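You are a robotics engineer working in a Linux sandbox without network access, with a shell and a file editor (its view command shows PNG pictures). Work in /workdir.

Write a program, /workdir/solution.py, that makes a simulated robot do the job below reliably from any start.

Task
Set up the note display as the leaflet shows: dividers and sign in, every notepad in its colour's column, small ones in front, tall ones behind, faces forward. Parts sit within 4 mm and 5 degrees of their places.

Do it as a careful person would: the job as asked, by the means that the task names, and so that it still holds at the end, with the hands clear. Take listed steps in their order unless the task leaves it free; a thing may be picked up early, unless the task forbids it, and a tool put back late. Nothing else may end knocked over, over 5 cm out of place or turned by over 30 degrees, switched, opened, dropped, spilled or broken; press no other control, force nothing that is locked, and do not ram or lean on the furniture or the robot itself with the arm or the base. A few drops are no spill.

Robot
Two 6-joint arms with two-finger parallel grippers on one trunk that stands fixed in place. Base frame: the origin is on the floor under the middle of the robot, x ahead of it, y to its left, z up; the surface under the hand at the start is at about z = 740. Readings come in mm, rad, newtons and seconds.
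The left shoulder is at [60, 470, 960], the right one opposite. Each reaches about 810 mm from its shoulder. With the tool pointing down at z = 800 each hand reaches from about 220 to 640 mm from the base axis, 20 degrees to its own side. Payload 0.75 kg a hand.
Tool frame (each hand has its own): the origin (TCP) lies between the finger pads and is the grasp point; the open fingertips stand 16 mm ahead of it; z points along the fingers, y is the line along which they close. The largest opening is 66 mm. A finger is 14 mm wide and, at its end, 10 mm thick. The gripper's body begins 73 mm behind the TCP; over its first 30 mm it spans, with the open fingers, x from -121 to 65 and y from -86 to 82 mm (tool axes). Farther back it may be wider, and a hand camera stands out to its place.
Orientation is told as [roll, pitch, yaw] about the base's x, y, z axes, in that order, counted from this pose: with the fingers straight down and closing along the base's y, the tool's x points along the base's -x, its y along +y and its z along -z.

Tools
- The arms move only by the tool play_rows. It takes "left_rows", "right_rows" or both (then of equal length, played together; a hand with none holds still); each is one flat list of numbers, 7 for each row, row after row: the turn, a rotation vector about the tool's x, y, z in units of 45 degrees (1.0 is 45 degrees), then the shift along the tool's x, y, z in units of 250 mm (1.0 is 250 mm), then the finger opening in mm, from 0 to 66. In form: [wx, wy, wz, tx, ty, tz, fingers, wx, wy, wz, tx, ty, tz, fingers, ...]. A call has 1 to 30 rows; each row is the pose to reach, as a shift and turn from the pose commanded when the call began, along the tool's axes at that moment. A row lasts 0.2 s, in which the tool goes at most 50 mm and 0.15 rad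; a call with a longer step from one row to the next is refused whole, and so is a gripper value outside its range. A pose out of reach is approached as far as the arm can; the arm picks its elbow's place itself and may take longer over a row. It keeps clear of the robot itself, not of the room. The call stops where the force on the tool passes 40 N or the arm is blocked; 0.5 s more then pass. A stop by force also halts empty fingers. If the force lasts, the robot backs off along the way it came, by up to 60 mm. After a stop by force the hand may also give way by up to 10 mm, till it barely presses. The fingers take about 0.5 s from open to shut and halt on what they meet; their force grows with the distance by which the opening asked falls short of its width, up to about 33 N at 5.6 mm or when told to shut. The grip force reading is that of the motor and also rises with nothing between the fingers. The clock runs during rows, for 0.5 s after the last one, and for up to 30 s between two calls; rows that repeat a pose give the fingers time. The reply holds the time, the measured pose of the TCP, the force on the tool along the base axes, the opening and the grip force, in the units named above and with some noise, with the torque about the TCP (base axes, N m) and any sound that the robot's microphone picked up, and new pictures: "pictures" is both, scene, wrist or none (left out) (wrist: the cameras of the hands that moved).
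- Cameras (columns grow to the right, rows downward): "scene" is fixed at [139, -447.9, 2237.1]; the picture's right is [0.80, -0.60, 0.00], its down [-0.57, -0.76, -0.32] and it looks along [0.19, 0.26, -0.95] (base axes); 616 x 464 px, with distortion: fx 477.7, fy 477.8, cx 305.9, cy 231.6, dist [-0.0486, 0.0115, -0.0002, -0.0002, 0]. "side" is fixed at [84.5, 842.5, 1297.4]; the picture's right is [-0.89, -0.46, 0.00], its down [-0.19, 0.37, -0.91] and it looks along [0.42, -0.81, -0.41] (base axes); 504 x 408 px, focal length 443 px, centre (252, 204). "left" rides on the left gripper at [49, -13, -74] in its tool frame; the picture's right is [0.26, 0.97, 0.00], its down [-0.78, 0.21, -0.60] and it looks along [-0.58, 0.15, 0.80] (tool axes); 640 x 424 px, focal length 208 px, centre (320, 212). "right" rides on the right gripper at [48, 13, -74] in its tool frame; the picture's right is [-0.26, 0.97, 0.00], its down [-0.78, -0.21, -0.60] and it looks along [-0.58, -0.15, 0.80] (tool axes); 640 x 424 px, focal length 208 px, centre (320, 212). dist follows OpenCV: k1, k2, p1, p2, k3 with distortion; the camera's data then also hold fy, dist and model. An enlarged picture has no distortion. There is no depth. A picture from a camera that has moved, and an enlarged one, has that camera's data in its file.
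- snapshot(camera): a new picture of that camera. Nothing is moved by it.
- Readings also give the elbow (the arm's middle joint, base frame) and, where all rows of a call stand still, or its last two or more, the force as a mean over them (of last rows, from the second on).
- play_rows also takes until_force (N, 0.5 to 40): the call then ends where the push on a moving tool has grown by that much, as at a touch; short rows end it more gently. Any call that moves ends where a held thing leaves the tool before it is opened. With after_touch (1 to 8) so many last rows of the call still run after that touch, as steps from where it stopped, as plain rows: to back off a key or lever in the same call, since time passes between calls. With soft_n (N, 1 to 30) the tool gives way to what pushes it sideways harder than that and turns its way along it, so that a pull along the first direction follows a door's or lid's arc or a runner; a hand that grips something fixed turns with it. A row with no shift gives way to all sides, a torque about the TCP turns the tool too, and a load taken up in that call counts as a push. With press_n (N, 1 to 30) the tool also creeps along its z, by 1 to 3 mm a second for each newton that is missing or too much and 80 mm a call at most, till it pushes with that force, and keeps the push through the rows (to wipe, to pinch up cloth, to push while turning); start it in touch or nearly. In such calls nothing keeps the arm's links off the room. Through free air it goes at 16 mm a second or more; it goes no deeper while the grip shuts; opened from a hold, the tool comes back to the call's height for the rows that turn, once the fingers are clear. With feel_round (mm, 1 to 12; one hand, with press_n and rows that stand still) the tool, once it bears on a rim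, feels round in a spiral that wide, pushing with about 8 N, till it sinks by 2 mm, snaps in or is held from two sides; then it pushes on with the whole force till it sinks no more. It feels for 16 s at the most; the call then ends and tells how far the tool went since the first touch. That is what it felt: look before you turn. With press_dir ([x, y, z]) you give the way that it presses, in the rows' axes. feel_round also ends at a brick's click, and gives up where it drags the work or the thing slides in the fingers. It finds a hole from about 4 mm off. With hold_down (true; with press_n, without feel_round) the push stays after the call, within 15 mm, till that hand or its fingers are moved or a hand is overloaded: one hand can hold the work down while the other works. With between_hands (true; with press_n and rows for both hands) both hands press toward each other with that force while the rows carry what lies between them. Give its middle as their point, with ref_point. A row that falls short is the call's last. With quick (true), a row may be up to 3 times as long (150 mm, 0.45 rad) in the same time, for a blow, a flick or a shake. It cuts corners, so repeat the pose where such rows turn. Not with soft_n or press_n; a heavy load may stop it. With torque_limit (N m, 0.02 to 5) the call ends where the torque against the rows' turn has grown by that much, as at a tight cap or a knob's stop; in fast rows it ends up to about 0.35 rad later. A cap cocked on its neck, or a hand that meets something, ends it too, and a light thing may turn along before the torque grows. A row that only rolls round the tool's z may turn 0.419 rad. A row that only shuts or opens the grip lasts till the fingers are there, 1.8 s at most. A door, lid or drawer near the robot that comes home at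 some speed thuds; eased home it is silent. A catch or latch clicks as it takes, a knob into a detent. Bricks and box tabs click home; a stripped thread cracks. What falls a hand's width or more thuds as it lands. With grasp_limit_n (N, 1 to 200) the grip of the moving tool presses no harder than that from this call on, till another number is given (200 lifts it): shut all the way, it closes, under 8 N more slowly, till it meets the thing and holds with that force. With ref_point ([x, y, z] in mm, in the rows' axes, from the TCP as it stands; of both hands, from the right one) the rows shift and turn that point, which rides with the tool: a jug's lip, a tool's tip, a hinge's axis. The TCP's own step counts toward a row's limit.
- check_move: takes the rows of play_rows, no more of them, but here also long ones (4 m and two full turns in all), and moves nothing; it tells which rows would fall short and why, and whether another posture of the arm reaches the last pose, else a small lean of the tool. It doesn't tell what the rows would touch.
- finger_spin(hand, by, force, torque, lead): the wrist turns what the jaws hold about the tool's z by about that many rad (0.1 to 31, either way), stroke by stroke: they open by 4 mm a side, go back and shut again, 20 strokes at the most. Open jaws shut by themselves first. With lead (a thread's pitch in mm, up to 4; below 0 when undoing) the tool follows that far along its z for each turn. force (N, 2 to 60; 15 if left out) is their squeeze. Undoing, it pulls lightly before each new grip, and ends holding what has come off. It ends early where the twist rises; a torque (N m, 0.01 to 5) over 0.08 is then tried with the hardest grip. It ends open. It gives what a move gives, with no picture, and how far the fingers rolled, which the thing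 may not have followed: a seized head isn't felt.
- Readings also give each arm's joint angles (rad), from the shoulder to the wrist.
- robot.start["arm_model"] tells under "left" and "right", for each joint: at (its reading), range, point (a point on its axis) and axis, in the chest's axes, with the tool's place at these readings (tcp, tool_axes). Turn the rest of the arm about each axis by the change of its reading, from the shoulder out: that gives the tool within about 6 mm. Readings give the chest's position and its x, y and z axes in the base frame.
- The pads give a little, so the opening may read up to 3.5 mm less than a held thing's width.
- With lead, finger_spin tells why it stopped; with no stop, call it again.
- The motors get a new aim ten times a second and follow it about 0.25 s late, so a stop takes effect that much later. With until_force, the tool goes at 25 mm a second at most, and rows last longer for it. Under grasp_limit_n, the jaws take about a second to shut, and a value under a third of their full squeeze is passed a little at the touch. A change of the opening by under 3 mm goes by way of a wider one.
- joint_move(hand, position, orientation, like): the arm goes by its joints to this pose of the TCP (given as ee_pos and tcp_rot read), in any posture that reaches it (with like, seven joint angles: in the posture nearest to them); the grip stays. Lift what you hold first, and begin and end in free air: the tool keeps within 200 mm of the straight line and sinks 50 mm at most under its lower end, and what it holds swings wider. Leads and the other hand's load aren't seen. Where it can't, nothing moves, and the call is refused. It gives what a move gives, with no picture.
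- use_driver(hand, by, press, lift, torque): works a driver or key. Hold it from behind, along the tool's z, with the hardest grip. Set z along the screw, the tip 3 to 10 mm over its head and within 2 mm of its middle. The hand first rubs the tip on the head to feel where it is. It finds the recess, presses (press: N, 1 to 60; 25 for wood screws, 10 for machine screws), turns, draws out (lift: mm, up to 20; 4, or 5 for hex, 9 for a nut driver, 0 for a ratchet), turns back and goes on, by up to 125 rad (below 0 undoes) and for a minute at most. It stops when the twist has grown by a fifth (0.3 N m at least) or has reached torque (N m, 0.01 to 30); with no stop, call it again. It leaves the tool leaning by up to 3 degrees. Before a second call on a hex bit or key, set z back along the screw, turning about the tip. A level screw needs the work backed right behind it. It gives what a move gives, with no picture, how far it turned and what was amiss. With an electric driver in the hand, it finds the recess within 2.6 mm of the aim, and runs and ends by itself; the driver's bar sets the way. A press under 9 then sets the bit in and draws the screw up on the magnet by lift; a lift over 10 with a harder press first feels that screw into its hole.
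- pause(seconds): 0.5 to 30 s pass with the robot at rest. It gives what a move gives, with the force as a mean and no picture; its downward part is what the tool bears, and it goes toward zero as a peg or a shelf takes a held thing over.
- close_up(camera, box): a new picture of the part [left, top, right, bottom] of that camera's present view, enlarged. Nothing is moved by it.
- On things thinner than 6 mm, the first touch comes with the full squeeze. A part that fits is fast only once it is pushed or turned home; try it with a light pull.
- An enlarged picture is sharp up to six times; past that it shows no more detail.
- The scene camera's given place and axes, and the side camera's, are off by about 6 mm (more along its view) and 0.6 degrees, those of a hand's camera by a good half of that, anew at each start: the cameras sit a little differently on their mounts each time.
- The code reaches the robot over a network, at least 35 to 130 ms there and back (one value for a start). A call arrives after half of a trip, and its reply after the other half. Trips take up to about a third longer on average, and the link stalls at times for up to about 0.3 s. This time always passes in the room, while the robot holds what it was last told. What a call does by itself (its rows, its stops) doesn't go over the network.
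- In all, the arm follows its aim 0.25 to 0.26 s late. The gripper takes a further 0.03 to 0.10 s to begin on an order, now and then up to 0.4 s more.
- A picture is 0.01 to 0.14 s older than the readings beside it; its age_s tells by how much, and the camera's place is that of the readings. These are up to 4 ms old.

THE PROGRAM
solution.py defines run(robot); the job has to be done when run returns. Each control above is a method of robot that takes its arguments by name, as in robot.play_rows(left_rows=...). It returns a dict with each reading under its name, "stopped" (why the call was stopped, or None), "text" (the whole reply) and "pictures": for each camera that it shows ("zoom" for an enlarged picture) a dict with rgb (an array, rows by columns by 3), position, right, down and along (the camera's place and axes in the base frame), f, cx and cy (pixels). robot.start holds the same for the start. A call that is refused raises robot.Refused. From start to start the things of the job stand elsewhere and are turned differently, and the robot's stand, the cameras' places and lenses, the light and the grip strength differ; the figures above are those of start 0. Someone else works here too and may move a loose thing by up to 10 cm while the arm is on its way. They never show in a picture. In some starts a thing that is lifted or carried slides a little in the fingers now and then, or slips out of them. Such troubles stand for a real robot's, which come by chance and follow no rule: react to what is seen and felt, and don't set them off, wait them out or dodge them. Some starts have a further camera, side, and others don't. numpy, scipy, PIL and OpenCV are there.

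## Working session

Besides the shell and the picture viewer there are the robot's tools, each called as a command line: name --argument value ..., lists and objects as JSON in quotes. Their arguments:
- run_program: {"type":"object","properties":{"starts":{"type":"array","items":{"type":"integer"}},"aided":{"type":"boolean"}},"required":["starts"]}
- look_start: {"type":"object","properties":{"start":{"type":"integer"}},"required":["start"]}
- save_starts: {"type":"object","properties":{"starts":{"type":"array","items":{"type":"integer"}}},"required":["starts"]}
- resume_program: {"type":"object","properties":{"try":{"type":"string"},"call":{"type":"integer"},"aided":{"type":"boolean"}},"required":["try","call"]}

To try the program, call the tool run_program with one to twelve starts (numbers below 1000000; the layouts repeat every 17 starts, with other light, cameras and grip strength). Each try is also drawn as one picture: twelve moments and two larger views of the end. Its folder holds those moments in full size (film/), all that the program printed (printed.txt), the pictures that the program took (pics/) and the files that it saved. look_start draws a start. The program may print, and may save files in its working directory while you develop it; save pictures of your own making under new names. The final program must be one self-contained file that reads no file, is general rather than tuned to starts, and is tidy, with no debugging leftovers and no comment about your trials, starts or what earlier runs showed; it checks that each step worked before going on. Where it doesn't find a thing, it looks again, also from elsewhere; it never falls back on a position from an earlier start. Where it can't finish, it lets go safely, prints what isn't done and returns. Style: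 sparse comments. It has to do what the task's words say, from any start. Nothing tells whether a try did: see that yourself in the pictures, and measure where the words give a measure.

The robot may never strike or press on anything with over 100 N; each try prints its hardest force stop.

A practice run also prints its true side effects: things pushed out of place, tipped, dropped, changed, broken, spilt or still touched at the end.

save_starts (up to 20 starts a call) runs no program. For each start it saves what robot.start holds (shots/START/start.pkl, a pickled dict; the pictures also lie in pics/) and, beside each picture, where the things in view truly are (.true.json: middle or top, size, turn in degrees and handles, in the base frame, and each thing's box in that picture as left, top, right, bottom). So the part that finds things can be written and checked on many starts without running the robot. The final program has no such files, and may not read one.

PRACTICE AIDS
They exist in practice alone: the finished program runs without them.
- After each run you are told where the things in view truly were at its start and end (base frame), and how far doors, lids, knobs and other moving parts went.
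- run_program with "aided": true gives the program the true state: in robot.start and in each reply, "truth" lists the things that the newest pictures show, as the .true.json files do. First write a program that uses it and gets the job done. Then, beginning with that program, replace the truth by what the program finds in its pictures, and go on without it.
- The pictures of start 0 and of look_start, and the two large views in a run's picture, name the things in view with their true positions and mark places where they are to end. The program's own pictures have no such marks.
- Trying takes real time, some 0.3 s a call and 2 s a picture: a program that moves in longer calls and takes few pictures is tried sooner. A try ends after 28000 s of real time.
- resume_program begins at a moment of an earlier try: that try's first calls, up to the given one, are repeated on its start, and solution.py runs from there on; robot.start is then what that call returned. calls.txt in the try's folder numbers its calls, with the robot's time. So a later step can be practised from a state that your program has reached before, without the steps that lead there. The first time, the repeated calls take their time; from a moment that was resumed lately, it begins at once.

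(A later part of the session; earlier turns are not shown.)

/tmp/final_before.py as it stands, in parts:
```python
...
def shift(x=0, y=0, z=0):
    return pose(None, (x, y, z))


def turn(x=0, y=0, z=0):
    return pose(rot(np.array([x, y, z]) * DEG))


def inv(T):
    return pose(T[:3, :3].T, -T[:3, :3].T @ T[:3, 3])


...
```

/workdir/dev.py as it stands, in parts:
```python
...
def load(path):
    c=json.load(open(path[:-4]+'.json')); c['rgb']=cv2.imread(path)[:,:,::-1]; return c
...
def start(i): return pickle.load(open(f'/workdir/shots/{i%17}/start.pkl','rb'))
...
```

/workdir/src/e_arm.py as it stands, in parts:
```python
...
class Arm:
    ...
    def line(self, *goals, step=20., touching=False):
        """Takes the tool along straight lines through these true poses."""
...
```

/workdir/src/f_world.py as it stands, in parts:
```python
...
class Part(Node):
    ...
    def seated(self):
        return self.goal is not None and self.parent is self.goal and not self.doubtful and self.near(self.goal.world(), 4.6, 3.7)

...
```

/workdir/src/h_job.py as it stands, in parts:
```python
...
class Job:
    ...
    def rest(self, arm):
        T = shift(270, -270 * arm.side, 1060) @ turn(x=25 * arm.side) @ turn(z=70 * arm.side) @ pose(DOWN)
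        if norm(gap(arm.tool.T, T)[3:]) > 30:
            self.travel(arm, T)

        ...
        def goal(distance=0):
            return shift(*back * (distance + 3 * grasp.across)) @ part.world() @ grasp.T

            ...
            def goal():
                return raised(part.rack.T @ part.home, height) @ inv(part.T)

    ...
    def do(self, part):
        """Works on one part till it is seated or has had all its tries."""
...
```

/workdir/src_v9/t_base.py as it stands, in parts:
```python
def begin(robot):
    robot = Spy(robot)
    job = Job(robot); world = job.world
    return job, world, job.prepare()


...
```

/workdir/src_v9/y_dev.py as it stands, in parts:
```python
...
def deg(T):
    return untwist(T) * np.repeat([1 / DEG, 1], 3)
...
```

run_program --starts '[59,60,61,62,63,64,65,66,67,68,69,70]'

```text
start 59: the program ran to its end; ended at 1280 s after 1293 calls; force stops 0; side effects: none; picture: runs/045_start59/film.png
truly, at the start (base frame, mm): small bagged notepad middle [349.0, 182.0, 784.0], turned -91.0 degrees; small bagged notepad middle [389.0, 181.0, 784.0], turned -91.0 degrees; square bagged notepad middle [429.0, 181.0, 796.0], turned -91.0 degrees; square bagged notepad middle [469.0, 181.0, 796.0], turned -91.0 degrees; tall bagged notepad middle [509.0, 180.0, 812.0], turned -91.0 degrees; tall bagged notepad middle [549.0, 180.0, 812.0], turned -91.0 degrees; small bagged notepad middle [405.0, -335.0, 784.0], turned -94.0 degrees; small bagged notepad middle [445.0, -338.0, 784.0], turned -94.0 degrees; square bagged notepad middle [485.0, -341.0, 796.0], turned -94.0 degrees; square bagged notepad middle [525.0, -344.0, 796.0], turned -94.0 degrees; tall bagged notepad middle [565.0, -347.0, 812.0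], turned -94.0 degrees; tall bagged notepad middle [605.0, -350.0, 812.0], turned -94.0 degrees; display divider middle [522.0, -451.0, 805.0], turned -86.0 degrees; display divider middle [524.0, -481.0, 805.0], turned -86.0 degrees; display divider middle [526.0, -511.0, 805.0], turned -86.0 degrees; header sign middle [478.0, 323.0, 788.0], turned 4.0 degrees
truly, at the end (base frame, mm): small bagged notepad middle [476.0, -220.0, 788.0], turned -90.0 degrees; small bagged notepad middle [476.0, -48.0, 788.0], turned -90.0 degrees; square bagged notepad middle [515.0, -135.0, 820.0], turned -90.0 degrees; square bagged notepad middle [516.0, 42.0, 820.0], turned -90.0 degrees; tall bagged notepad middle [556.0, -44.0, 856.0], turned -90.0 degrees; tall bagged notepad middle [555.0, -222.0, 856.0], turned -90.0 degrees; small bagged notepad middle [475.0, 42.0, 788.0], turned -89.0 degrees; small bagged notepad middle [475.0, -136.0, 788.0], turned -90.0 degrees; square bagged notepad middle [516.0, -221.0, 820.0], turned -90.0 degrees; square bagged notepad middle [516.0, -45.0, 820.0], turned -90.0 degrees; tall bagged notepad middle [555.0, -133.0, 856.0], turned -90.0 degrees; tall bagged notepad middle [554.0, 42.0, 856.0], turned -90.0 degrees; display divider middle [523.0, -2.0, 809.0], turned -90.0 degrees; display divider middle [524.0, -90.0, 809.0], turned -90.0 degrees; display divider middle [525.0, -178.0, 809.0], turned -90.0 degrees; header sign middle [603.0, -91.0, 937.0], turned -90.0 degrees

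start 60: the program ran to its end; ended at 1210 s after 1153 calls; force stops 0; side effects: none; picture: runs/045_start60/film.png
truly, at the start (base frame, mm): small bagged notepad middle [343.0, 175.0, 784.0], turned -88.0 degrees; small bagged notepad middle [383.0, 176.0, 784.0], turned -88.0 degrees; square bagged notepad middle [423.0, 178.0, 796.0], turned -88.0 degrees; square bagged notepad middle [463.0, 179.0, 796.0], turned -88.0 degrees; tall bagged notepad middle [503.0, 181.0, 812.0], turned -88.0 degrees; tall bagged notepad middle [543.0, 182.0, 812.0], turned -88.0 degrees; small bagged notepad middle [388.0, -347.0, 784.0], turned -88.0 degrees; small bagged notepad middle [428.0, -346.0, 784.0], turned -88.0 degrees; square bagged notepad middle [468.0, -344.0, 796.0], turned -88.0 degrees; square bagged notepad middle [507.0, -342.0, 796.0], turned -88.0 degrees; tall bagged notepad middle [547.0, -341.0, 812.0], turned -88.0 degrees; tall bagged notepad middle [587.0, -339.0, 812.0], turned -88.0 degrees; display divider middle [555.0, -446.0, 805.0], turned -78.0 degrees; display divider middle [562.0, -475.0, 805.0], turned -78.0 degrees; display divider middle [568.0, -504.0, 805.0], turned -78.0 degrees; header sign middle [465.0, 317.0, 788.0], turned 10.0 degrees
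truly, at the end (base frame, mm): small bagged notepad middle [476.0, -222.0, 788.0], turned -91.0 degrees; small bagged notepad middle [476.0, -47.0, 788.0], turned -90.0 degrees; square bagged notepad middle [516.0, -134.0, 820.0], turned -90.0 degrees; square bagged notepad middle [515.0, 43.0, 820.0], turned -90.0 degrees; tall bagged notepad middle [556.0, -47.0, 856.0], turned -90.0 degrees; tall bagged notepad middle [556.0, -222.0, 856.0], turned -90.0 degrees; small bagged notepad middle [474.0, 42.0, 788.0], turned -90.0 degrees; small bagged notepad middle [476.0, -133.0, 788.0], turned -90.0 degrees; square bagged notepad middle [516.0, -221.0, 820.0], turned -90.0 degrees; square bagged notepad middle [516.0, -47.0, 820.0], turned -90.0 degrees; tall bagged notepad middle [554.0, -133.0, 856.0], turned -90.0 degrees; tall bagged notepad middle [554.0, 42.0, 856.0], turned -90.0 degrees; display divider middle [525.0, -2.0, 809.0], turned -90.0 degrees; display divider middle [524.0, -90.0, 809.0], turned -90.0 degrees; display divider middle [523.0, -178.0, 809.0], turned -90.0 degrees; header sign middle [602.0, -91.0, 937.0], turned -90.0 degrees

start 61: the program ran to its end; ended at 1105 s after 1072 calls; force stops 0; side effects: none; picture: runs/045_start61/film.png
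truly, at the start (base frame, mm): small bagged notepad middle [316.0, 106.0, 784.0], turned -90.0 degrees; small bagged notepad middle [356.0, 106.0, 784.0], turned -90.0 degrees; square bagged notepad middle [396.0, 106.0, 796.0], turned -90.0 degrees; square bagged notepad middle [436.0, 107.0, 796.0], turned -90.0 degrees; tall bagged notepad middle [476.0, 107.0, 812.0], turned -90.0 degrees; tall bagged notepad middle [516.0, 107.0, 812.0], turned -90.0 degrees; small bagged notepad middle [318.0, -391.0, 784.0], turned -95.0 degrees; small bagged notepad middle [358.0, -394.0, 784.0], turned -95.0 degrees; square bagged notepad middle [398.0, -397.0, 796.0], turned -95.0 degrees; square bagged notepad middle [438.0, -401.0, 796.0], turned -95.0 degrees; tall bagged notepad middle [478.0, -404.0, 812.0], turned -95.0 degrees; tall bagged notepad middle [518.0, -407.0, 812.0], turned -95.0 degrees; display divider middle [354.0, -514.0, 805.0], turned -88.0 degrees; display divider middle [355.0, -544.0, 805.0], turned -88.0 degrees; display divider middle [356.0, -574.0, 805.0], turned -88.0 degrees; header sign middle [435.0, 268.0, 788.0], turned -4.0 degrees
truly, at the end (base frame, mm): small bagged notepad middle [425.0, -273.0, 788.0], turned -91.0 degrees; small bagged notepad middle [426.0, -96.0, 788.0], turned -90.0 degrees; square bagged notepad middle [466.0, -184.0, 820.0], turned -90.0 degrees; square bagged notepad middle [465.0, -8.0, 820.0], turned -90.0 degrees; tall bagged notepad middle [506.0, -96.0, 856.0], turned -90.0 degrees; tall bagged notepad middle [504.0, -271.0, 856.0], turned -90.0 degrees; small bagged notepad middle [426.0, -8.0, 788.0], turned -90.0 degrees; small bagged notepad middle [426.0, -184.0, 788.0], turned -90.0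 degrees; square bagged notepad middle [466.0, -272.0, 820.0], turned -90.0 degrees; square bagged notepad middle [466.0, -95.0, 820.0], turned -90.0 degrees; tall bagged notepad middle [504.0, -184.0, 856.0], turned -90.0 degrees; tall bagged notepad middle [504.0, -7.0, 856.0], turned -90.0 degrees; display divider middle [474.0, -52.0, 809.0], turned -90.0 degrees; display divider middle [475.0, -140.0, 809.0], turned -90.0 degrees; display divider middle [475.0, -228.0, 809.0], turned -90.0 degrees; header sign middle [553.0, -140.0, 937.0], turned -90.0 degrees

start 62: the program ran to its end; ended at 1288 s after 1216 calls; force stops 0; side effects: none; picture: runs/045_start62/film.png
truly, at the start (base frame, mm): small bagged notepad middle [362.0, 154.0, 784.0], turned -86.0 degrees; small bagged notepad middle [401.0, 156.0, 784.0], turned -86.0 degrees; square bagged notepad middle [441.0, 159.0, 796.0], turned -86.0 degrees; square bagged notepad middle [481.0, 161.0, 796.0], turned -86.0 degrees; tall bagged notepad middle [521.0, 164.0, 812.0], turned -86.0 degrees; tall bagged notepad middle [561.0, 166.0, 812.0], turned -86.0 degrees; small bagged notepad middle [403.0, -347.0, 784.0], turned -87.0 degrees; small bagged notepad middle [443.0, -345.0, 784.0], turned -87.0 degrees; square bagged notepad middle [483.0, -343.0, 796.0], turned -87.0 degrees; square bagged notepad middle [522.0, -341.0, 796.0], turned -87.0 degrees; tall bagged notepad middle [562.0, -339.0, 812.0], turned -87.0 degrees; tall bagged notepad middle [602.0, -337.0, 812.0], turned -87.0 degrees; display divider middle [435.0, -479.0, 805.0], turned -127.0 degrees; display divider middle [416.0, -502.0, 805.0], turned -127.0 degrees; display divider middle [398.0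, -526.0, 805.0], turned -127.0 degrees; header sign middle [499.0, 274.0, 788.0], turned 2.0 degrees
truly, at the end (base frame, mm): small bagged notepad middle [476.0, -222.0, 788.0], turned -90.0 degrees; small bagged notepad middle [476.0, -48.0, 788.0], turned -90.0 degrees; square bagged notepad middle [516.0, -133.0, 820.0], turned -90.0 degrees; square bagged notepad middle [515.0, 42.0, 820.0], turned -90.0 degrees; tall bagged notepad middle [556.0, -46.0, 856.0], turned -90.0 degrees; tall bagged notepad middle [555.0, -222.0, 856.0], turned -90.0 degrees; small bagged notepad middle [476.0, 42.0, 788.0], turned -90.0 degrees; small bagged notepad middle [476.0, -135.0, 788.0], turned -90.0 degrees; square bagged notepad middle [516.0, -223.0, 820.0], turned -90.0 degrees; square bagged notepad middle [516.0, -46.0, 820.0], turned -90.0 degrees; tall bagged notepad middle [555.0, -135.0, 856.0], turned -90.0 degrees; tall bagged notepad middle [554.0, 42.0, 856.0], turned -90.0 degrees; display divider middle [525.0, -2.0, 809.0], turned -90.0 degrees; display divider middle [524.0, -90.0, 809.0], turned -90.0 degrees; display divider middle [525.0, -178.0, 809.0], turned -90.0 degrees; header sign middle [603.0, -91.0, 937.0], turned -90.0 degrees

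start 63: the program ran to its end; ended at 1115 s after 1093 calls; force stops 0; side effects: none; picture: runs/045_start63/film.png
truly, at the start (base frame, mm): small bagged notepad middle [341.0, 117.0, 784.0], turned -91.0 degrees; small bagged notepad middle [381.0, 116.0, 784.0], turned -91.0 degrees; square bagged notepad middle [421.0, 115.0, 796.0], turned -91.0 degrees; square bagged notepad middle [461.0, 114.0, 796.0], turned -91.0 degrees; tall bagged notepad middle [501.0, 113.0, 812.0], turned -91.0 degrees; tall bagged notepad middle [540.0, 113.0, 812.0], turned -91.0 degrees; small bagged notepad middle [421.0, -398.0, 784.0], turned -89.0 degrees; small bagged notepad middle [461.0, -397.0, 784.0], turned -89.0 degrees; square bagged notepad middle [501.0, -396.0, 796.0], turned -89.0 degrees; square bagged notepad middle [541.0, -395.0, 796.0], turned -89.0 degrees; tall bagged notepad middle [581.0, -394.0, 812.0], turned -89.0 degrees; tall bagged notepad middle [621.0, -393.0, 812.0], turned -89.0 degrees; display divider middle [393.0, -492.0, 805.0], turned -94.0 degrees; display divider middle [391.0, -522.0, 805.0], turned -94.0 degrees; display divider middle [389.0, -552.0, 805.0], turned -94.0 degrees; header sign middle [404.0, 251.0, 788.0], turned 0.0 degrees
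truly, at the end (base frame, mm): small bagged notepad middle [426.0, -271.0, 788.0], turned -90.0 degrees; small bagged notepad middle [426.0, -95.0, 788.0], turned -90.0 degrees; square bagged notepad middle [465.0, -184.0, 820.0], turned -90.0 degrees; square bagged notepad middle [465.0, -9.0, 820.0], turned -90.0 degrees; tall bagged notepad middle [505.0, -95.0, 856.0], turned -90.0 degrees; tall bagged notepad middle [506.0, -271.0, 856.0], turned -90.0 degrees; small bagged notepad middle [426.0, -10.0, 788.0], turned -90.0 degrees; small bagged notepad middle [425.0, -184.0, 788.0], turned -90.0 degrees; square bagged notepad middle [466.0, -272.0, 820.0], turned -90.0 degrees; square bagged notepad middle [466.0, -97.0, 820.0], turned -90.0 degrees; tall bagged notepad middle [504.0, -185.0, 856.0], turned -90.0 degrees; tall bagged notepad middle [505.0, -7.0, 856.0], turned -90.0 degrees; display divider middle [474.0, -52.0, 809.0], turned -90.0 degrees; display divider middle [475.0, -140.0, 809.0], turned -90.0 degrees; display divider middle [475.0, -228.0, 809.0], turned -90.0 degrees; header sign middle [553.0, -139.0, 937.0], turned -90.0 degrees

start 64: the program ran to its end; ended at 1093 s after 1175 calls; force stops 0; side effects: none; picture: runs/045_start64/film.png
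truly, at the start (base frame, mm): small bagged notepad middle [313.0, 121.0, 784.0], turned -93.0 degrees; small bagged notepad middle [353.0, 119.0, 784.0], turned -93.0 degrees; square bagged notepad middle [393.0, 117.0, 796.0], turned -93.0 degrees; square bagged notepad middle [433.0, 115.0, 796.0], turned -93.0 degrees; tall bagged notepad middle [473.0, 113.0, 812.0], turned -93.0 degrees; tall bagged notepad middle [513.0, 111.0, 812.0], turned -93.0 degrees; small bagged notepad middle [348.0, -392.0, 784.0], turned -93.0 degrees; small bagged notepad middle [388.0, -394.0, 784.0], turned -93.0 degrees; square bagged notepad middle [428.0, -396.0, 796.0], turned -93.0 degrees; square bagged notepad middle [468.0, -398.0, 796.0], turned -93.0 degrees; tall bagged notepad middle [508.0, -401.0, 812.0], turned -93.0 degrees; tall bagged notepad middle [548.0, -403.0, 812.0], turned -93.0 degrees; display divider middle [487.0, -497.0, 805.0], turned -87.0 degrees; display divider middle [489.0, -527.0, 805.0], turned -87.0 degrees; display divider middle [490.0, -557.0, 805.0], turned -87.0 degrees; header sign middle [487.0, 251.0, 788.0], turned 11.0 degrees
truly, at the end (base frame, mm): small bagged notepad middle [425.0, -271.0, 788.0], turned -90.0 degrees; small bagged notepad middle [426.0, -98.0, 788.0], turned -90.0 degrees; square bagged notepad middle [466.0, -183.0, 820.0], turned -90.0 degrees; square bagged notepad middle [466.0, -10.0, 820.0], turned -90.0 degrees; tall bagged notepad middle [506.0, -96.0, 856.0], turned -90.0 degrees; tall bagged notepad middle [506.0, -274.0, 856.0], turned -90.0 degrees; small bagged notepad middle [426.0, -10.0, 788.0], turned -90.0 degrees; small bagged notepad middle [426.0, -185.0, 788.0], turned -90.0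 degrees; square bagged notepad middle [465.0, -273.0, 820.0], turned -90.0 degrees; square bagged notepad middle [466.0, -95.0, 820.0], turned -90.0 degrees; tall bagged notepad middle [504.0, -184.0, 856.0], turned -90.0 degrees; tall bagged notepad middle [504.0, -9.0, 856.0], turned -90.0 degrees; display divider middle [475.0, -52.0, 809.0], turned -90.0 degrees; display divider middle [473.0, -140.0, 809.0], turned -90.0 degrees; display divider middle [475.0, -228.0, 809.0], turned -90.0 degrees; header sign middle [554.0, -140.0, 938.0], turned -90.0 degrees

start 65: the program ran to its end; ended at 1196 s after 1245 calls; force stops 0; side effects: none; picture: runs/045_start65/film.png
truly, at the start (base frame, mm): small bagged notepad middle [412.0, 181.0, 784.0], turned -93.0 degrees; small bagged notepad middle [452.0, 179.0, 784.0], turned -93.0 degrees; square bagged notepad middle [492.0, 178.0, 796.0], turned -93.0 degrees; square bagged notepad middle [532.0, 176.0, 796.0], turned -93.0 degrees; tall bagged notepad middle [572.0, 174.0, 812.0], turned -93.0 degrees; tall bagged notepad middle [612.0, 172.0, 812.0], turned -93.0 degrees; small bagged notepad middle [368.0, -335.0, 784.0], turned -91.0 degrees; small bagged notepad middle [408.0, -336.0, 784.0], turned -91.0 degrees; square bagged notepad middle [448.0, -336.0, 796.0], turned -91.0 degrees; square bagged notepad middle [488.0, -337.0, 796.0], turned -91.0 degrees; tall bagged notepad middle [528.0, -338.0, 812.0], turned -91.0 degrees; tall bagged notepad middle [568.0, -338.0, 812.0], turned -91.0 degrees; display divider middle [534.0, -432.0, 805.0], turned -91.0 degrees; display divider middle [534.0, -462.0, 805.0], turned -91.0 degrees; display divider middle [533.0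, -492.0, 805.0], turned -91.0 degrees; header sign middle [487.0, 278.0, 788.0], turned -1.0 degrees
truly, at the end (base frame, mm): small bagged notepad middle [474.0, -223.0, 788.0], turned -91.0 degrees; small bagged notepad middle [476.0, -46.0, 788.0], turned -90.0 degrees; square bagged notepad middle [516.0, -133.0, 820.0], turned -90.0 degrees; square bagged notepad middle [515.0, 41.0, 820.0], turned -90.0 degrees; tall bagged notepad middle [554.0, -48.0, 856.0], turned -90.0 degrees; tall bagged notepad middle [555.0, -223.0, 856.0], turned -90.0 degrees; small bagged notepad middle [475.0, 43.0, 788.0], turned -90.0 degrees; small bagged notepad middle [475.0, -135.0, 788.0], turned -90.0 degrees; square bagged notepad middle [516.0, -222.0, 820.0], turned -90.0 degrees; square bagged notepad middle [515.0, -47.0, 820.0], turned -90.0 degrees; tall bagged notepad middle [555.0, -135.0, 856.0], turned -90.0 degrees; tall bagged notepad middle [554.0, 42.0, 856.0], turned -90.0 degrees; display divider middle [525.0, -2.0, 809.0], turned -90.0 degrees; display divider middle [524.0, -90.0, 809.0], turned -90.0 degrees; display divider middle [524.0, -178.0, 809.0], turned -90.0 degrees; header sign middle [602.0, -91.0, 937.0], turned -90.0 degrees

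start 66: the program ran to its end; ended at 1324 s after 1334 calls; force stops 0; side effects: none; picture: runs/045_start66/film.png
truly, at the start (base frame, mm): small bagged notepad middle [356.0, 165.0, 784.0], turned -91.0 degrees; small bagged notepad middle [396.0, 164.0, 784.0], turned -91.0 degrees; square bagged notepad middle [436.0, 163.0, 796.0], turned -91.0 degrees; square bagged notepad middle [476.0, 162.0, 796.0], turned -91.0 degrees; tall bagged notepad middle [516.0, 161.0, 812.0], turned -91.0 degrees; tall bagged notepad middle [556.0, 160.0, 812.0], turned -91.0 degrees; small bagged notepad middle [401.0, -357.0, 784.0], turned -88.0 degrees; small bagged notepad middle [441.0, -356.0, 784.0], turned -88.0 degrees; square bagged notepad middle [481.0, -355.0, 796.0], turned -88.0 degrees; square bagged notepad middle [521.0, -353.0, 796.0], turned -88.0 degrees; tall bagged notepad middle [561.0, -352.0, 812.0], turned -88.0 degrees; tall bagged notepad middle [601.0, -350.0, 812.0], turned -88.0 degrees; display divider middle [514.0, -454.0, 805.0], turned -78.0 degrees; display divider middle [521.0, -483.0, 805.0], turned -78.0 degrees; display divider middle [527.0, -512.0, 805.0], turned -78.0 degrees; header sign middle [534.0, 322.0, 788.0], turned 3.0 degrees
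truly, at the end (base frame, mm): small bagged notepad middle [474.0, -221.0, 788.0], turned -90.0 degrees; small bagged notepad middle [476.0, -48.0, 788.0], turned -90.0 degrees; square bagged notepad middle [516.0, -134.0, 820.0], turned -90.0 degrees; square bagged notepad middle [515.0, 43.0, 820.0], turned -89.0 degrees; tall bagged notepad middle [556.0, -46.0, 856.0], turned -90.0 degrees; tall bagged notepad middle [556.0, -222.0, 856.0], turned -90.0 degrees; small bagged notepad middle [474.0, 43.0, 788.0], turned -89.0 degrees; small bagged notepad middle [476.0, -134.0, 788.0], turned -90.0 degrees; square bagged notepad middle [516.0, -223.0, 820.0], turned -90.0 degrees; square bagged notepad middle [516.0, -45.0, 820.0], turned -90.0 degrees; tall bagged notepad middle [554.0, -134.0, 856.0], turned -90.0 degrees; tall bagged notepad middle [554.0, 43.0, 856.0], turned -90.0 degrees; display divider middle [525.0, -1.0, 809.0], turned -90.0 degrees; display divider middle [524.0, -90.0, 809.0], turned -90.0 degrees; display divider middle [525.0, -178.0, 809.0], turned -90.0 degrees; header sign middle [601.0, -91.0, 938.0], turned -90.0 degrees

start 67: the program ran to its end; ended at 1250 s after 1204 calls; force stops 0; side effects: none; picture: runs/045_start67/film.png
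truly, at the start (base frame, mm): small bagged notepad middle [375.0, 177.0, 784.0], turned -89.0 degrees; small bagged notepad middle [415.0, 178.0, 784.0], turned -89.0 degrees; square bagged notepad middle [455.0, 179.0, 796.0], turned -89.0 degrees; square bagged notepad middle [495.0, 179.0, 796.0], turned -89.0 degrees; tall bagged notepad middle [535.0, 180.0, 812.0], turned -89.0 degrees; tall bagged notepad middle [575.0, 181.0, 812.0], turned -89.0 degrees; small bagged notepad middle [368.0, -356.0, 784.0], turned -86.0 degrees; small bagged notepad middle [407.0, -353.0, 784.0], turned -86.0 degrees; square bagged notepad middle [447.0, -350.0, 796.0], turned -86.0 degrees; square bagged notepad middle [487.0, -347.0, 796.0], turned -86.0 degrees; tall bagged notepad middle [527.0, -345.0, 812.0], turned -86.0 degrees; tall bagged notepad middle [567.0, -342.0, 812.0], turned -86.0 degrees; display divider middle [612.0, -496.0, 805.0], turned -128.0 degrees; display divider middle [594.0, -520.0, 805.0], turned -128.0 degrees; display divider middle [575.0, -544.0, 805.0], turned -128.0 degrees; header sign middle [504.0, 328.0, 788.0], turned 9.0 degrees
truly, at the end (base frame, mm): small bagged notepad middle [475.0, -222.0, 788.0], turned -90.0 degrees; small bagged notepad middle [476.0, -48.0, 788.0], turned -90.0 degrees; square bagged notepad middle [516.0, -133.0, 820.0], turned -90.0 degrees; square bagged notepad middle [515.0, 42.0, 820.0], turned -90.0 degrees; tall bagged notepad middle [555.0, -47.0, 856.0], turned -91.0 degrees; tall bagged notepad middle [555.0, -222.0, 856.0], turned -91.0 degrees; small bagged notepad middle [476.0, 43.0, 788.0], turned -89.0 degrees; small bagged notepad middle [476.0, -133.0, 788.0], turned -90.0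 degrees; square bagged notepad middle [516.0, -222.0, 820.0], turned -90.0 degrees; square bagged notepad middle [516.0, -44.0, 820.0], turned -90.0 degrees; tall bagged notepad middle [555.0, -133.0, 856.0], turned -90.0 degrees; tall bagged notepad middle [554.0, 43.0, 856.0], turned -90.0 degrees; display divider middle [525.0, -2.0, 809.0], turned -90.0 degrees; display divider middle [523.0, -90.0, 809.0], turned -90.0 degrees; display divider middle [523.0, -178.0, 809.0], turned -90.0 degrees; header sign middle [605.0, -90.0, 937.0], turned -90.0 degrees

start 68: the program ran to its end; ended at 1158 s after 1218 calls; force stops 0; side effects: none; picture: runs/045_start68/film.png
truly, at the start (base frame, mm): small bagged notepad middle [330.0, 160.0, 784.0], turned -90.0 degrees; small bagged notepad middle [370.0, 160.0, 784.0], turned -90.0 degrees; square bagged notepad middle [410.0, 160.0, 796.0], turned -90.0 degrees; square bagged notepad middle [450.0, 160.0, 796.0], turned -90.0 degrees; tall bagged notepad middle [490.0, 160.0, 812.0], turned -90.0 degrees; tall bagged notepad middle [530.0, 160.0, 812.0], turned -90.0 degrees; small bagged notepad middle [385.0, -340.0, 784.0], turned -90.0 degrees; small bagged notepad middle [425.0, -340.0, 784.0], turned -90.0 degrees; square bagged notepad middle [465.0, -340.0, 796.0], turned -90.0 degrees; square bagged notepad middle [505.0, -340.0, 796.0], turned -90.0 degrees; tall bagged notepad middle [545.0, -340.0, 812.0], turned -90.0 degrees; tall bagged notepad middle [585.0, -340.0, 812.0], turned -90.0 degrees; display divider middle [464.0, -468.0, 805.0], turned -89.0 degrees; display divider middle [464.0, -498.0, 805.0], turned -89.0 degrees; display divider middle [465.0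, -528.0, 805.0], turned -89.0 degrees; header sign middle [480.0, 282.0, 788.0], turned -14.0 degrees
truly, at the end (base frame, mm): small bagged notepad middle [476.0, -221.0, 788.0], turned -90.0 degrees; small bagged notepad middle [476.0, -48.0, 788.0], turned -90.0 degrees; square bagged notepad middle [516.0, -134.0, 820.0], turned -90.0 degrees; square bagged notepad middle [516.0, 43.0, 820.0], turned -90.0 degrees; tall bagged notepad middle [555.0, -46.0, 856.0], turned -91.0 degrees; tall bagged notepad middle [554.0, -222.0, 856.0], turned -90.0 degrees; small bagged notepad middle [474.0, 42.0, 788.0], turned -90.0 degrees; small bagged notepad middle [476.0, -132.0, 788.0], turned -90.0 degrees; square bagged notepad middle [516.0, -222.0, 820.0], turned -90.0 degrees; square bagged notepad middle [516.0, -47.0, 820.0], turned -90.0 degrees; tall bagged notepad middle [555.0, -134.0, 856.0], turned -90.0 degrees; tall bagged notepad middle [554.0, 41.0, 856.0], turned -90.0 degrees; display divider middle [524.0, -2.0, 809.0], turned -90.0 degrees; display divider middle [525.0, -90.0, 809.0], turned -90.0 degrees; display divider middle [524.0, -178.0, 809.0], turned -90.0 degrees; header sign middle [601.0, -90.0, 938.0], turned -90.0 degrees

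start 69: the program ran to its end; ended at 1061 s after 1073 calls; force stops 0; side effects: none; picture: runs/045_start69/film.png
truly, at the start (base frame, mm): small bagged notepad middle [313.0, 113.0, 784.0], turned -90.0 degrees; small bagged notepad middle [353.0, 113.0, 784.0], turned -90.0 degrees; square bagged notepad middle [393.0, 112.0, 796.0], turned -90.0 degrees; square bagged notepad middle [433.0, 112.0, 796.0], turned -90.0 degrees; tall bagged notepad middle [473.0, 112.0, 812.0], turned -90.0 degrees; tall bagged notepad middle [513.0, 112.0, 812.0], turned -90.0 degrees; small bagged notepad middle [357.0, -400.0, 784.0], turned -86.0 degrees; small bagged notepad middle [397.0, -397.0, 784.0], turned -86.0 degrees; square bagged notepad middle [437.0, -394.0, 796.0], turned -86.0 degrees; square bagged notepad middle [477.0, -391.0, 796.0], turned -86.0 degrees; tall bagged notepad middle [517.0, -388.0, 812.0], turned -86.0 degrees; tall bagged notepad middle [557.0, -385.0, 812.0], turned -86.0 degrees; display divider middle [414.0, -493.0, 805.0], turned -94.0 degrees; display divider middle [412.0, -523.0, 805.0], turned -94.0 degrees; display divider middle [409.0, -553.0, 805.0], turned -94.0 degrees; header sign middle [445.0, 240.0, 788.0], turned -3.0 degrees
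truly, at the end (base frame, mm): small bagged notepad middle [426.0, -272.0, 788.0], turned -90.0 degrees; small bagged notepad middle [426.0, -96.0, 788.0], turned -90.0 degrees; square bagged notepad middle [466.0, -184.0, 820.0], turned -90.0 degrees; square bagged notepad middle [466.0, -10.0, 820.0], turned -90.0 degrees; tall bagged notepad middle [505.0, -94.0, 856.0], turned -90.0 degrees; tall bagged notepad middle [505.0, -273.0, 856.0], turned -90.0 degrees; small bagged notepad middle [426.0, -8.0, 788.0], turned -90.0 degrees; small bagged notepad middle [426.0, -183.0, 788.0], turned -90.0 degrees; square bagged notepad middle [466.0, -273.0, 820.0], turned -90.0 degrees; square bagged notepad middle [466.0, -94.0, 820.0], turned -90.0 degrees; tall bagged notepad middle [504.0, -183.0, 856.0], turned -90.0 degrees; tall bagged notepad middle [506.0, -8.0, 856.0], turned -90.0 degrees; display divider middle [475.0, -52.0, 809.0], turned -90.0 degrees; display divider middle [474.0, -140.0, 809.0], turned -90.0 degrees; display divider middle [474.0, -228.0, 809.0], turned -90.0 degrees; header sign middle [553.0, -140.0, 937.0], turned -90.0 degrees

start 70: the program ran to its end; ended at 1062 s after 1107 calls; force stops 0; side effects: none; picture: runs/045_start70/film.png
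truly, at the start (base frame, mm): small bagged notepad middle [374.0, 72.0, 784.0], turned -89.0 degrees; small bagged notepad middle [414.0, 73.0, 784.0], turned -89.0 degrees; square bagged notepad middle [454.0, 74.0, 796.0], turned -89.0 degrees; square bagged notepad middle [494.0, 75.0, 796.0], turned -89.0 degrees; tall bagged notepad middle [534.0, 76.0, 812.0], turned -89.0 degrees; tall bagged notepad middle [574.0, 77.0, 812.0], turned -89.0 degrees; small bagged notepad middle [382.0, -445.0, 784.0], turned -90.0 degrees; small bagged notepad middle [422.0, -445.0, 784.0], turned -90.0 degrees; square bagged notepad middle [462.0, -445.0, 796.0], turned -90.0 degrees; square bagged notepad middle [502.0, -445.0, 796.0], turned -90.0 degrees; tall bagged notepad middle [542.0, -444.0, 812.0], turned -90.0 degrees; tall bagged notepad middle [582.0, -444.0, 812.0], turned -90.0 degrees; display divider middle [348.0, -553.0, 805.0], turned -81.0 degrees; display divider middle [352.0, -582.0, 805.0], turned -81.0 degrees; display divider middle [357.0, -612.0, 805.0], turned -81.0 degrees; header sign middle [464.0, 225.0, 788.0], turned -27.0 degrees
truly, at the end (base frame, mm): small bagged notepad middle [426.0, -322.0, 788.0], turned -90.0 degrees; small bagged notepad middle [426.0, -144.0, 788.0], turned -90.0 degrees; square bagged notepad middle [466.0, -232.0, 820.0], turned -90.0 degrees; square bagged notepad middle [466.0, -56.0, 820.0], turned -90.0 degrees; tall bagged notepad middle [506.0, -146.0, 856.0], turned -90.0 degrees; tall bagged notepad middle [505.0, -322.0, 856.0], turned -90.0 degrees; small bagged notepad middle [426.0, -58.0, 788.0], turned -90.0 degrees; small bagged notepad middle [425.0, -234.0, 788.0], turned -90.0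 degrees; square bagged notepad middle [465.0, -324.0, 820.0], turned -90.0 degrees; square bagged notepad middle [466.0, -146.0, 820.0], turned -90.0 degrees; tall bagged notepad middle [504.0, -236.0, 856.0], turned -90.0 degrees; tall bagged notepad middle [504.0, -57.0, 856.0], turned -90.0 degrees; display divider middle [474.0, -102.0, 809.0], turned -90.0 degrees; display divider middle [473.0, -190.0, 809.0], turned -90.0 degrees; display divider middle [474.0, -278.0, 809.0], turned -90.0 degrees; header sign middle [552.0, -191.0, 937.0], turned -90.0 degrees
```

```bash
cd /workdir; ls runs/045_start67 runs/045_start67/film; ls runs/045_start67/pics | tail -4; for d in runs/045_start*; do echo $d $(wc -c < $d/printed.txt); done; grep -n "def truth_error" -A22 src/y_dev.py; grep -n "def dump" -A12 src/y_dev.py
```

```text
runs/045_start67:
calls.txt
film
film.png
pics
printed.txt
solution.py

runs/045_start67/film:
00_0s.png
01_34s.png
02_87s.png
03_126s.png
04_184s.png
05_271s.png
06_421s.png
07_592s.png
08_735s.png
09_864s.png
10_1076s.png
11_1250s.png
996_left.json
996_left.png
997_zoom.json
997_zoom.png
runs/045_start59 0
runs/045_start60 0
runs/045_start61 0
runs/045_start62 0
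runs/045_start63 0
runs/045_start64 0
runs/045_start65 0
runs/045_start66 0
runs/045_start67 0
runs/045_start68 0
runs/045_start69 0
runs/045_start70 0
37:def truth_error(node):
38-    if 'log' not in TRUTH or not hasattr(node, 'kind'): return ''
39-    c = apply(node.world(), [{'tall': .1, 'square': 0, 'small': 0}.get(node.kind, 0), 0, {'tall': 66.2, 'square': 50.3, 'small': 37.7, 'divider': 59, 'sign': 42.3}[node.kind]])
40-    D = node.goal.parent.T
41-    c = c - D[:3, 3] + [round((D[0, 3] - 25) / 50) * 50 + 25, round((D[1, 3] + 90) / 50) * 50 - 90, 740]
42-    for t in TRUTH['log'][:-5:-1]:
43-        d = [c - x['centre'] for x in t if node.kind in x['name']]
44-        if d and min(map(norm, d)) < 25: return 'T' + str(min(d, key=norm).round(1).tolist())
45-    return 'T?'
46-def dump():
47-    pickle.dump(MOVES, open('moves.pkl', 'wb')); pickle.dump(STATES, open('states.pkl', 'wb'))
48-STATES = []
49-def all_nodes(w):
50-    return [w.scene, w.display] + w.racks + w.parts + [p.goal for p in w.parts] + [n for a in w.arms for n in a.bodies + [a.camera]]
51-def state_of(w):
52-    N = all_nodes(w)
53-    return [None if n is None else (n.T.copy(), None if n.parent is None else N.index(n.parent), n.colour) for n in N]
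54-def remember(w, views, before, free=()):
55-    N = all_nodes(w)
56-    STATES.append(dict(shot=SHOT[0], call=TRUTH.get('n'), views=[(v.n, N.index(v.camera)) for v in views], before=before, after=state_of(w),
57-                       free=[(N.index(n), L) for n, L in free], truth=TRUTH.get('log', [])[-len(views):], held=[a.held and N.index(a.held) for a in w.arms]))
58-def describe(g):
59-    z = g.T[:3, 2]
46:def dump():
47-    pickle.dump(MOVES, open('moves.pkl', 'wb')); pickle.dump(STATES, open('states.pkl', 'wb'))
48-STATES = []
49-def all_nodes(w):
50-    return [w.scene, w.display] + w.racks + w.parts + [p.goal for p in w.parts] + [n for a in w.arms for n in a.bodies + [a.camera]]
51-def state_of(w):
52-    N = all_nodes(w)
53-    return [None if n is None else (n.T.copy(), None if n.parent is None else N.index(n.parent), n.colour) for n in N]
54-def remember(w, views, before, free=()):
55-    N = all_nodes(w)
56-    STATES.append(dict(shot=SHOT[0], call=TRUTH.get('n'), views=[(v.n, N.index(v.camera)) for v in views], before=before, after=state_of(w),
57-                       free=[(N.index(n), L) for n, L in free], truth=TRUTH.get('log', [])[-len(views):], held=[a.held and N.index(a.held) for a in w.arms]))
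58-def describe(g):
```

View /workdir/runs/045_start67/film.png

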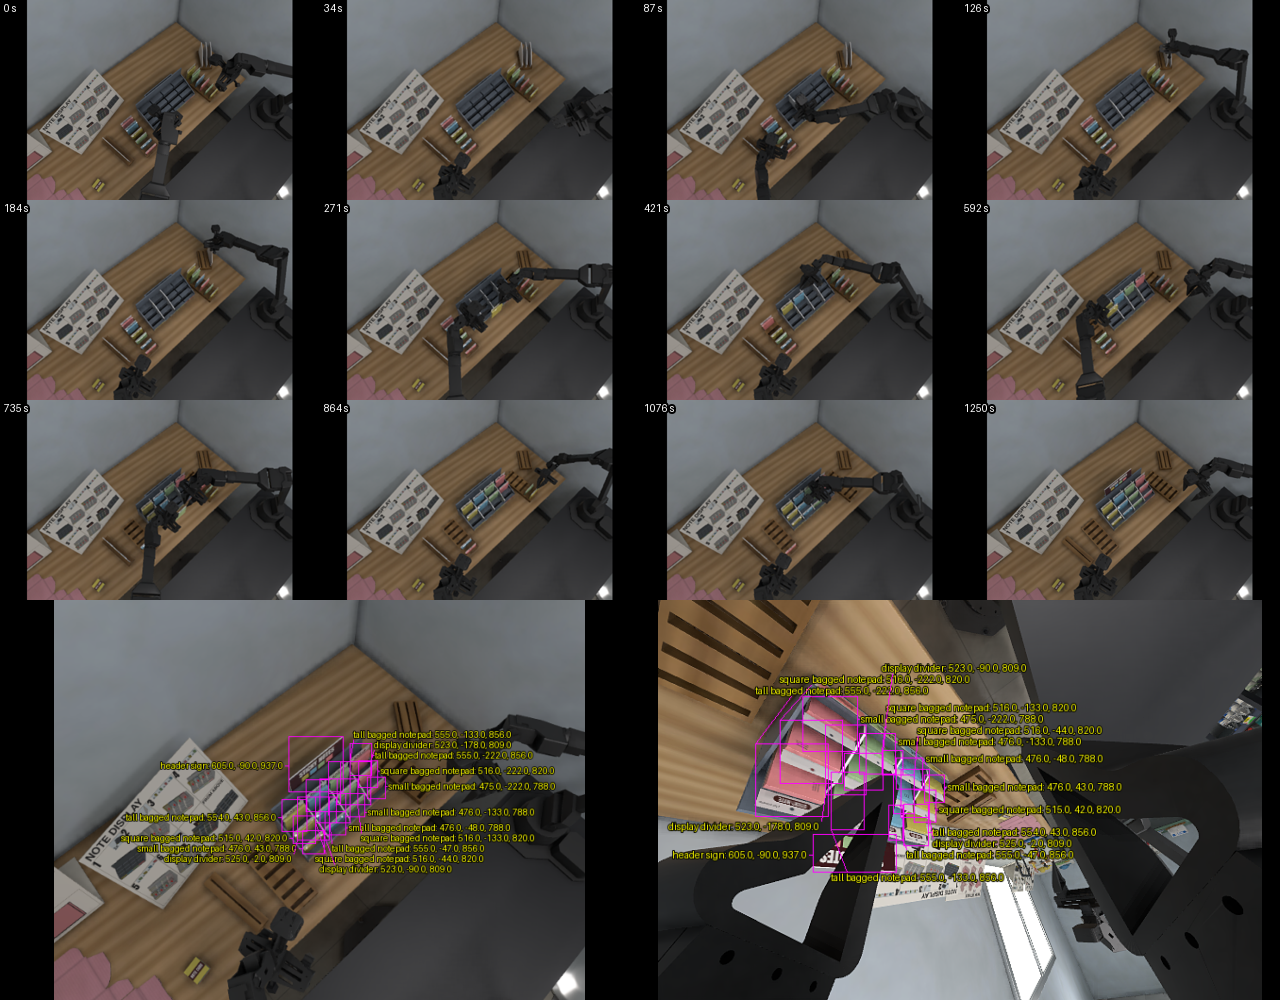

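```bash
cd /workdir; sed -n 22,36p src/y_dev.py; cat src/t_sign.py src/t_base.py; f=$(ls shots/0/pics/*scene.true.json); python3 -c "
import json;d=json.load(open('$f'));print(json.dumps(d)[:300]); 
L=d if isinstance(d,list) else d.get('things',d)
print([x for x in L if 'sign' in x['name']])"; tail -3 runs/045_start67/calls.txt; cat runs/042_start54/printed.txt | head; ls runs/042_start54
```

```text
MOVES = []
TRUTH = {}
class Spy:
    def __init__(self, robot): self._r = robot; TRUTH['n'] = 0
    def __getattr__(self, name):
        f = getattr(self._r, name)
        if name in ('start', 'Refused'): return f
        def call(**k):
            r = f(**k); TRUTH['n'] += 1
            if name in ('snapshot', 'close_up'): TRUTH['pics'] = TRUTH.get('pics', 0) + 1
            if r.get('truth'):
                t = r['truth']; t = t['things'] if isinstance(t, dict) else t
                if name == 'snapshot' and k.get('camera') == 'scene' or 'pictures' in r and r['pictures']: TRUTH.setdefault('log', []).append(t)
            return r
        return call


def run(robot):
    job, world, order = begin(robot)
    job.do(order[-1])
    t = [x for x in robot.snapshot(camera='scene')['truth'] if 'sign' in x['name']] if isinstance(robot.snapshot(camera='scene')['truth'], list) else [x for x in robot.snapshot(camera='scene')['truth']['things'] if 'sign' in x['name']]
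    print(order[-1].seated(), order[-1].tries, deg(order[-1].T).round(1), [(x['centre'], x['tilt']) for x in t])
    for arm in world.arms: job.rest(arm)


def begin(robot):
    robot = Spy(robot)
    job = Job(robot); world = job.world
    return job, world, job.prepare()


def fell(job, part, xy, lean, yaws=range(-180, 180, 15), height=2):
    """Takes a part from its rack and lets it fall over at this place (display frame). lean > 0: face up."""
    world = job.world
    grasps = [g for arm in world.arms for g in usual_grasps(arm, part)]
    options = []
    for g in sorted(grasps, key=lambda g: g.cost):
        c = job.planner.picking(g, part)
        if c > 4: continue
        for yaw in yaws:
            W = turn(z=yaw) @ turn(y=lean)
            mid = apply(turn(z=yaw) @ turn(y=90 * np.sign(lean)), part.middle)
            W = shift(*(world.display.T[:2, 3] + xy - mid[:2]), TABLE + 5 + height) @ W
            if g.arm.joints.stretch(W @ g.T) < 585:
                k = c + job.planner.cost(g, part, W, 50, 50)
                if k < 6: options.append((k + job.planner.strain(g, W, 50) + list(yaws).index(yaw) * .01, len(options), g, W))
        if options and min(options)[0] < 1.5: break
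    c, i, g, W = min(options)
    job.pick(part, g); arm = g.arm
    job.travel(arm, raised(W @ inv(part.T), 50)); arm.line(W @ inv(part.T), step=10)
    part.attach(None); arm.held = None
    arm.squeeze(50); arm.line(arm.tool.T @ shift(z=-35), raised(arm.tool.T @ shift(z=-35), 40))
    trace('FELLED', part, c, deg(W))
    job.seek(part, part.T)
{"time_s": 0.0, "things": [{"name": "small bagged notepad", "centre": [330.0, 160.0, 784.0], "size": [79.0, 10.0, 75.0], "yaw": -90.0, "tilt": 0, "foot_top_z": [746.0, 821.0], "box": [235, 181, 252, 208]}, {"name": "small bagged notepad", "centre": [370.0, 160.0, 784.0], "size": [79.0, 10.0, 75.0], 
[{'name': 'header sign', 'centre': [480.0, 282.0, 788.0], 'size': [200.0, 4.0, 85.0], 'yaw': -14.0, 'tilt': 0, 'foot_top_z': [746.0, 831.0], 'box': [249, 127, 287, 149]}]
1202 1243.8 s snapshot
1203 1244.0 s close_up
1204 1250.2 s play_rows
True 2 [ 0.  -1.2  0.2  1.5 -1.   0.1] [([603.0, -91.0, 937.0], 0)]
calls.txt
film
film.png
ov
pics
printed.txt
solution.py
trace.txt
```

```bash
cd /workdir; cat > solution.py <<'E'
def run(robot):
    t = robot.snapshot(camera='scene')['truth']
    t = t['things'] if isinstance(t, dict) else t
    print([(x['name'][:3], x['centre'], x['tilt'], x['foot_top_z']) for x in t if x['tilt'] or 'sign' in x['name']])
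E
```

```text
(no output)
```

resume_program --try "045_start67" --call 1204 --aided true

```text
start 67: the program ran to its end; ended at 1247 s after 1 calls; force stops 0; side effects: none; picture: runs/046_start67/film.png
truly, at the start (base frame, mm): small bagged notepad middle [375.0, 177.0, 784.0], turned -89.0 degrees; small bagged notepad middle [415.0, 178.0, 784.0], turned -89.0 degrees; square bagged notepad middle [455.0, 179.0, 796.0], turned -89.0 degrees; square bagged notepad middle [495.0, 179.0, 796.0], turned -89.0 degrees; tall bagged notepad middle [535.0, 180.0, 812.0], turned -89.0 degrees; tall bagged notepad middle [575.0, 181.0, 812.0], turned -89.0 degrees; small bagged notepad middle [368.0, -356.0, 784.0], turned -86.0 degrees; small bagged notepad middle [407.0, -353.0, 784.0], turned -86.0 degrees; square bagged notepad middle [447.0, -350.0, 796.0], turned -86.0 degrees; square bagged notepad middle [487.0, -347.0, 796.0], turned -86.0 degrees; tall bagged notepad middle [527.0, -345.0, 812.0], turned -86.0 degrees; tall bagged notepad middle [567.0, -342.0, 812.0], turned -86.0 degrees; display divider middle [612.0, -496.0, 805.0], turned -128.0 degrees; display divider middle [594.0, -520.0, 805.0], turned -128.0 degrees; display divider middle [575.0, -544.0, 805.0], turned -128.0 degrees; header sign middle [504.0, 328.0, 788.0], turned 9.0 degrees
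truly, at the end (base frame, mm): small bagged notepad middle [476.0, -223.0, 788.0], turned -90.0 degrees; small bagged notepad middle [476.0, -46.0, 788.0], turned -90.0 degrees; square bagged notepad middle [516.0, -133.0, 820.0], turned -90.0 degrees; square bagged notepad middle [515.0, 43.0, 820.0], turned -90.0 degrees; tall bagged notepad middle [555.0, -46.0, 856.0], turned -91.0 degrees; tall bagged notepad middle [555.0, -223.0, 856.0], turned -90.0 degrees; small bagged notepad middle [476.0, 42.0, 788.0], turned -90.0 degrees; small bagged notepad middle [476.0, -133.0, 788.0], turned -90.0 degrees; square bagged notepad middle [516.0, -222.0, 820.0], turned -90.0 degrees; square bagged notepad middle [516.0, -44.0, 820.0], turned -90.0 degrees; tall bagged notepad middle [555.0, -134.0, 856.0], turned -90.0 degrees; tall bagged notepad middle [554.0, 43.0, 856.0], turned -90.0 degrees; display divider middle [524.0, -2.0, 809.0], turned -90.0 degrees; display divider middle [524.0, -90.0, 809.0], turned -90.0 degrees; display divider middle [523.0, -178.0, 809.0], turned -90.0 degrees; header sign middle [604.0, -90.0, 937.0], turned -90.0 degrees
[('hea', [604.0, -90.0, 937.0], 3, [895.0, 980.0])]
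```

```bash
cd /workdir; cp final_v1.py solution.py
```

```text
(no output)
```

```bash
cd /workdir; cat > src/t_lean.py <<'E'


def run(robot):
    global trace
    job, world, order = begin(robot)
    sign, _trace, n = order[-1], trace, [0]
    k = 1 if int(abs(robot.start['left_ee_pos'][0]) * 10) % 2 else -1
    def truth():
        t = robot.snapshot(camera='scene')['truth']; t = t['things'] if isinstance(t, dict) else t
        return [(x['centre'], x['tilt']) for x in t if 'sign' in x['name']]
    def trace(*a):
        _trace(*a)
        if a[0] == 'RELEASE' and not n[0]:
            n[0] = 1
            arm = next(a for a in world.arms if a.held is sign); G = sign.goal.world()
            arm.line(G @ shift(z=9) @ turn(y=k * 8) @ shift(z=-8.5) @ inv(sign.T), step=2, touching=True)
            print('held', k, truth())
        if a[0] in ('PLACED', 'FOUND'):
            print(a[0], deg(sign.T).round(1), truth())
    job.do(sign)
    print(sign.seated(), sign.tries, deg(sign.T).round(1), truth())
    for arm in world.arms: job.rest(arm)
E
./build.sh src/g_plan.py src/h_job.py src/t_base.py src/t_lean.py; python3 - <<'E'
import pickle,glob
for f in sorted(glob.glob('/workdir/shots/*/start.pkl')):
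    s=pickle.load(open(f,'rb')); print(f.split('/')[-2], int(abs(s['left_ee_pos'][0])*10)%2, end='; ')
E
```

```text
0 1; 1 0; 10 1; 11 1; 12 1; 13 0; 14 0; 15 1; 16 1; 2 0; 3 1; 4 1; 5 0; 6 0; 7 0; 8 1; 9 0; 
```

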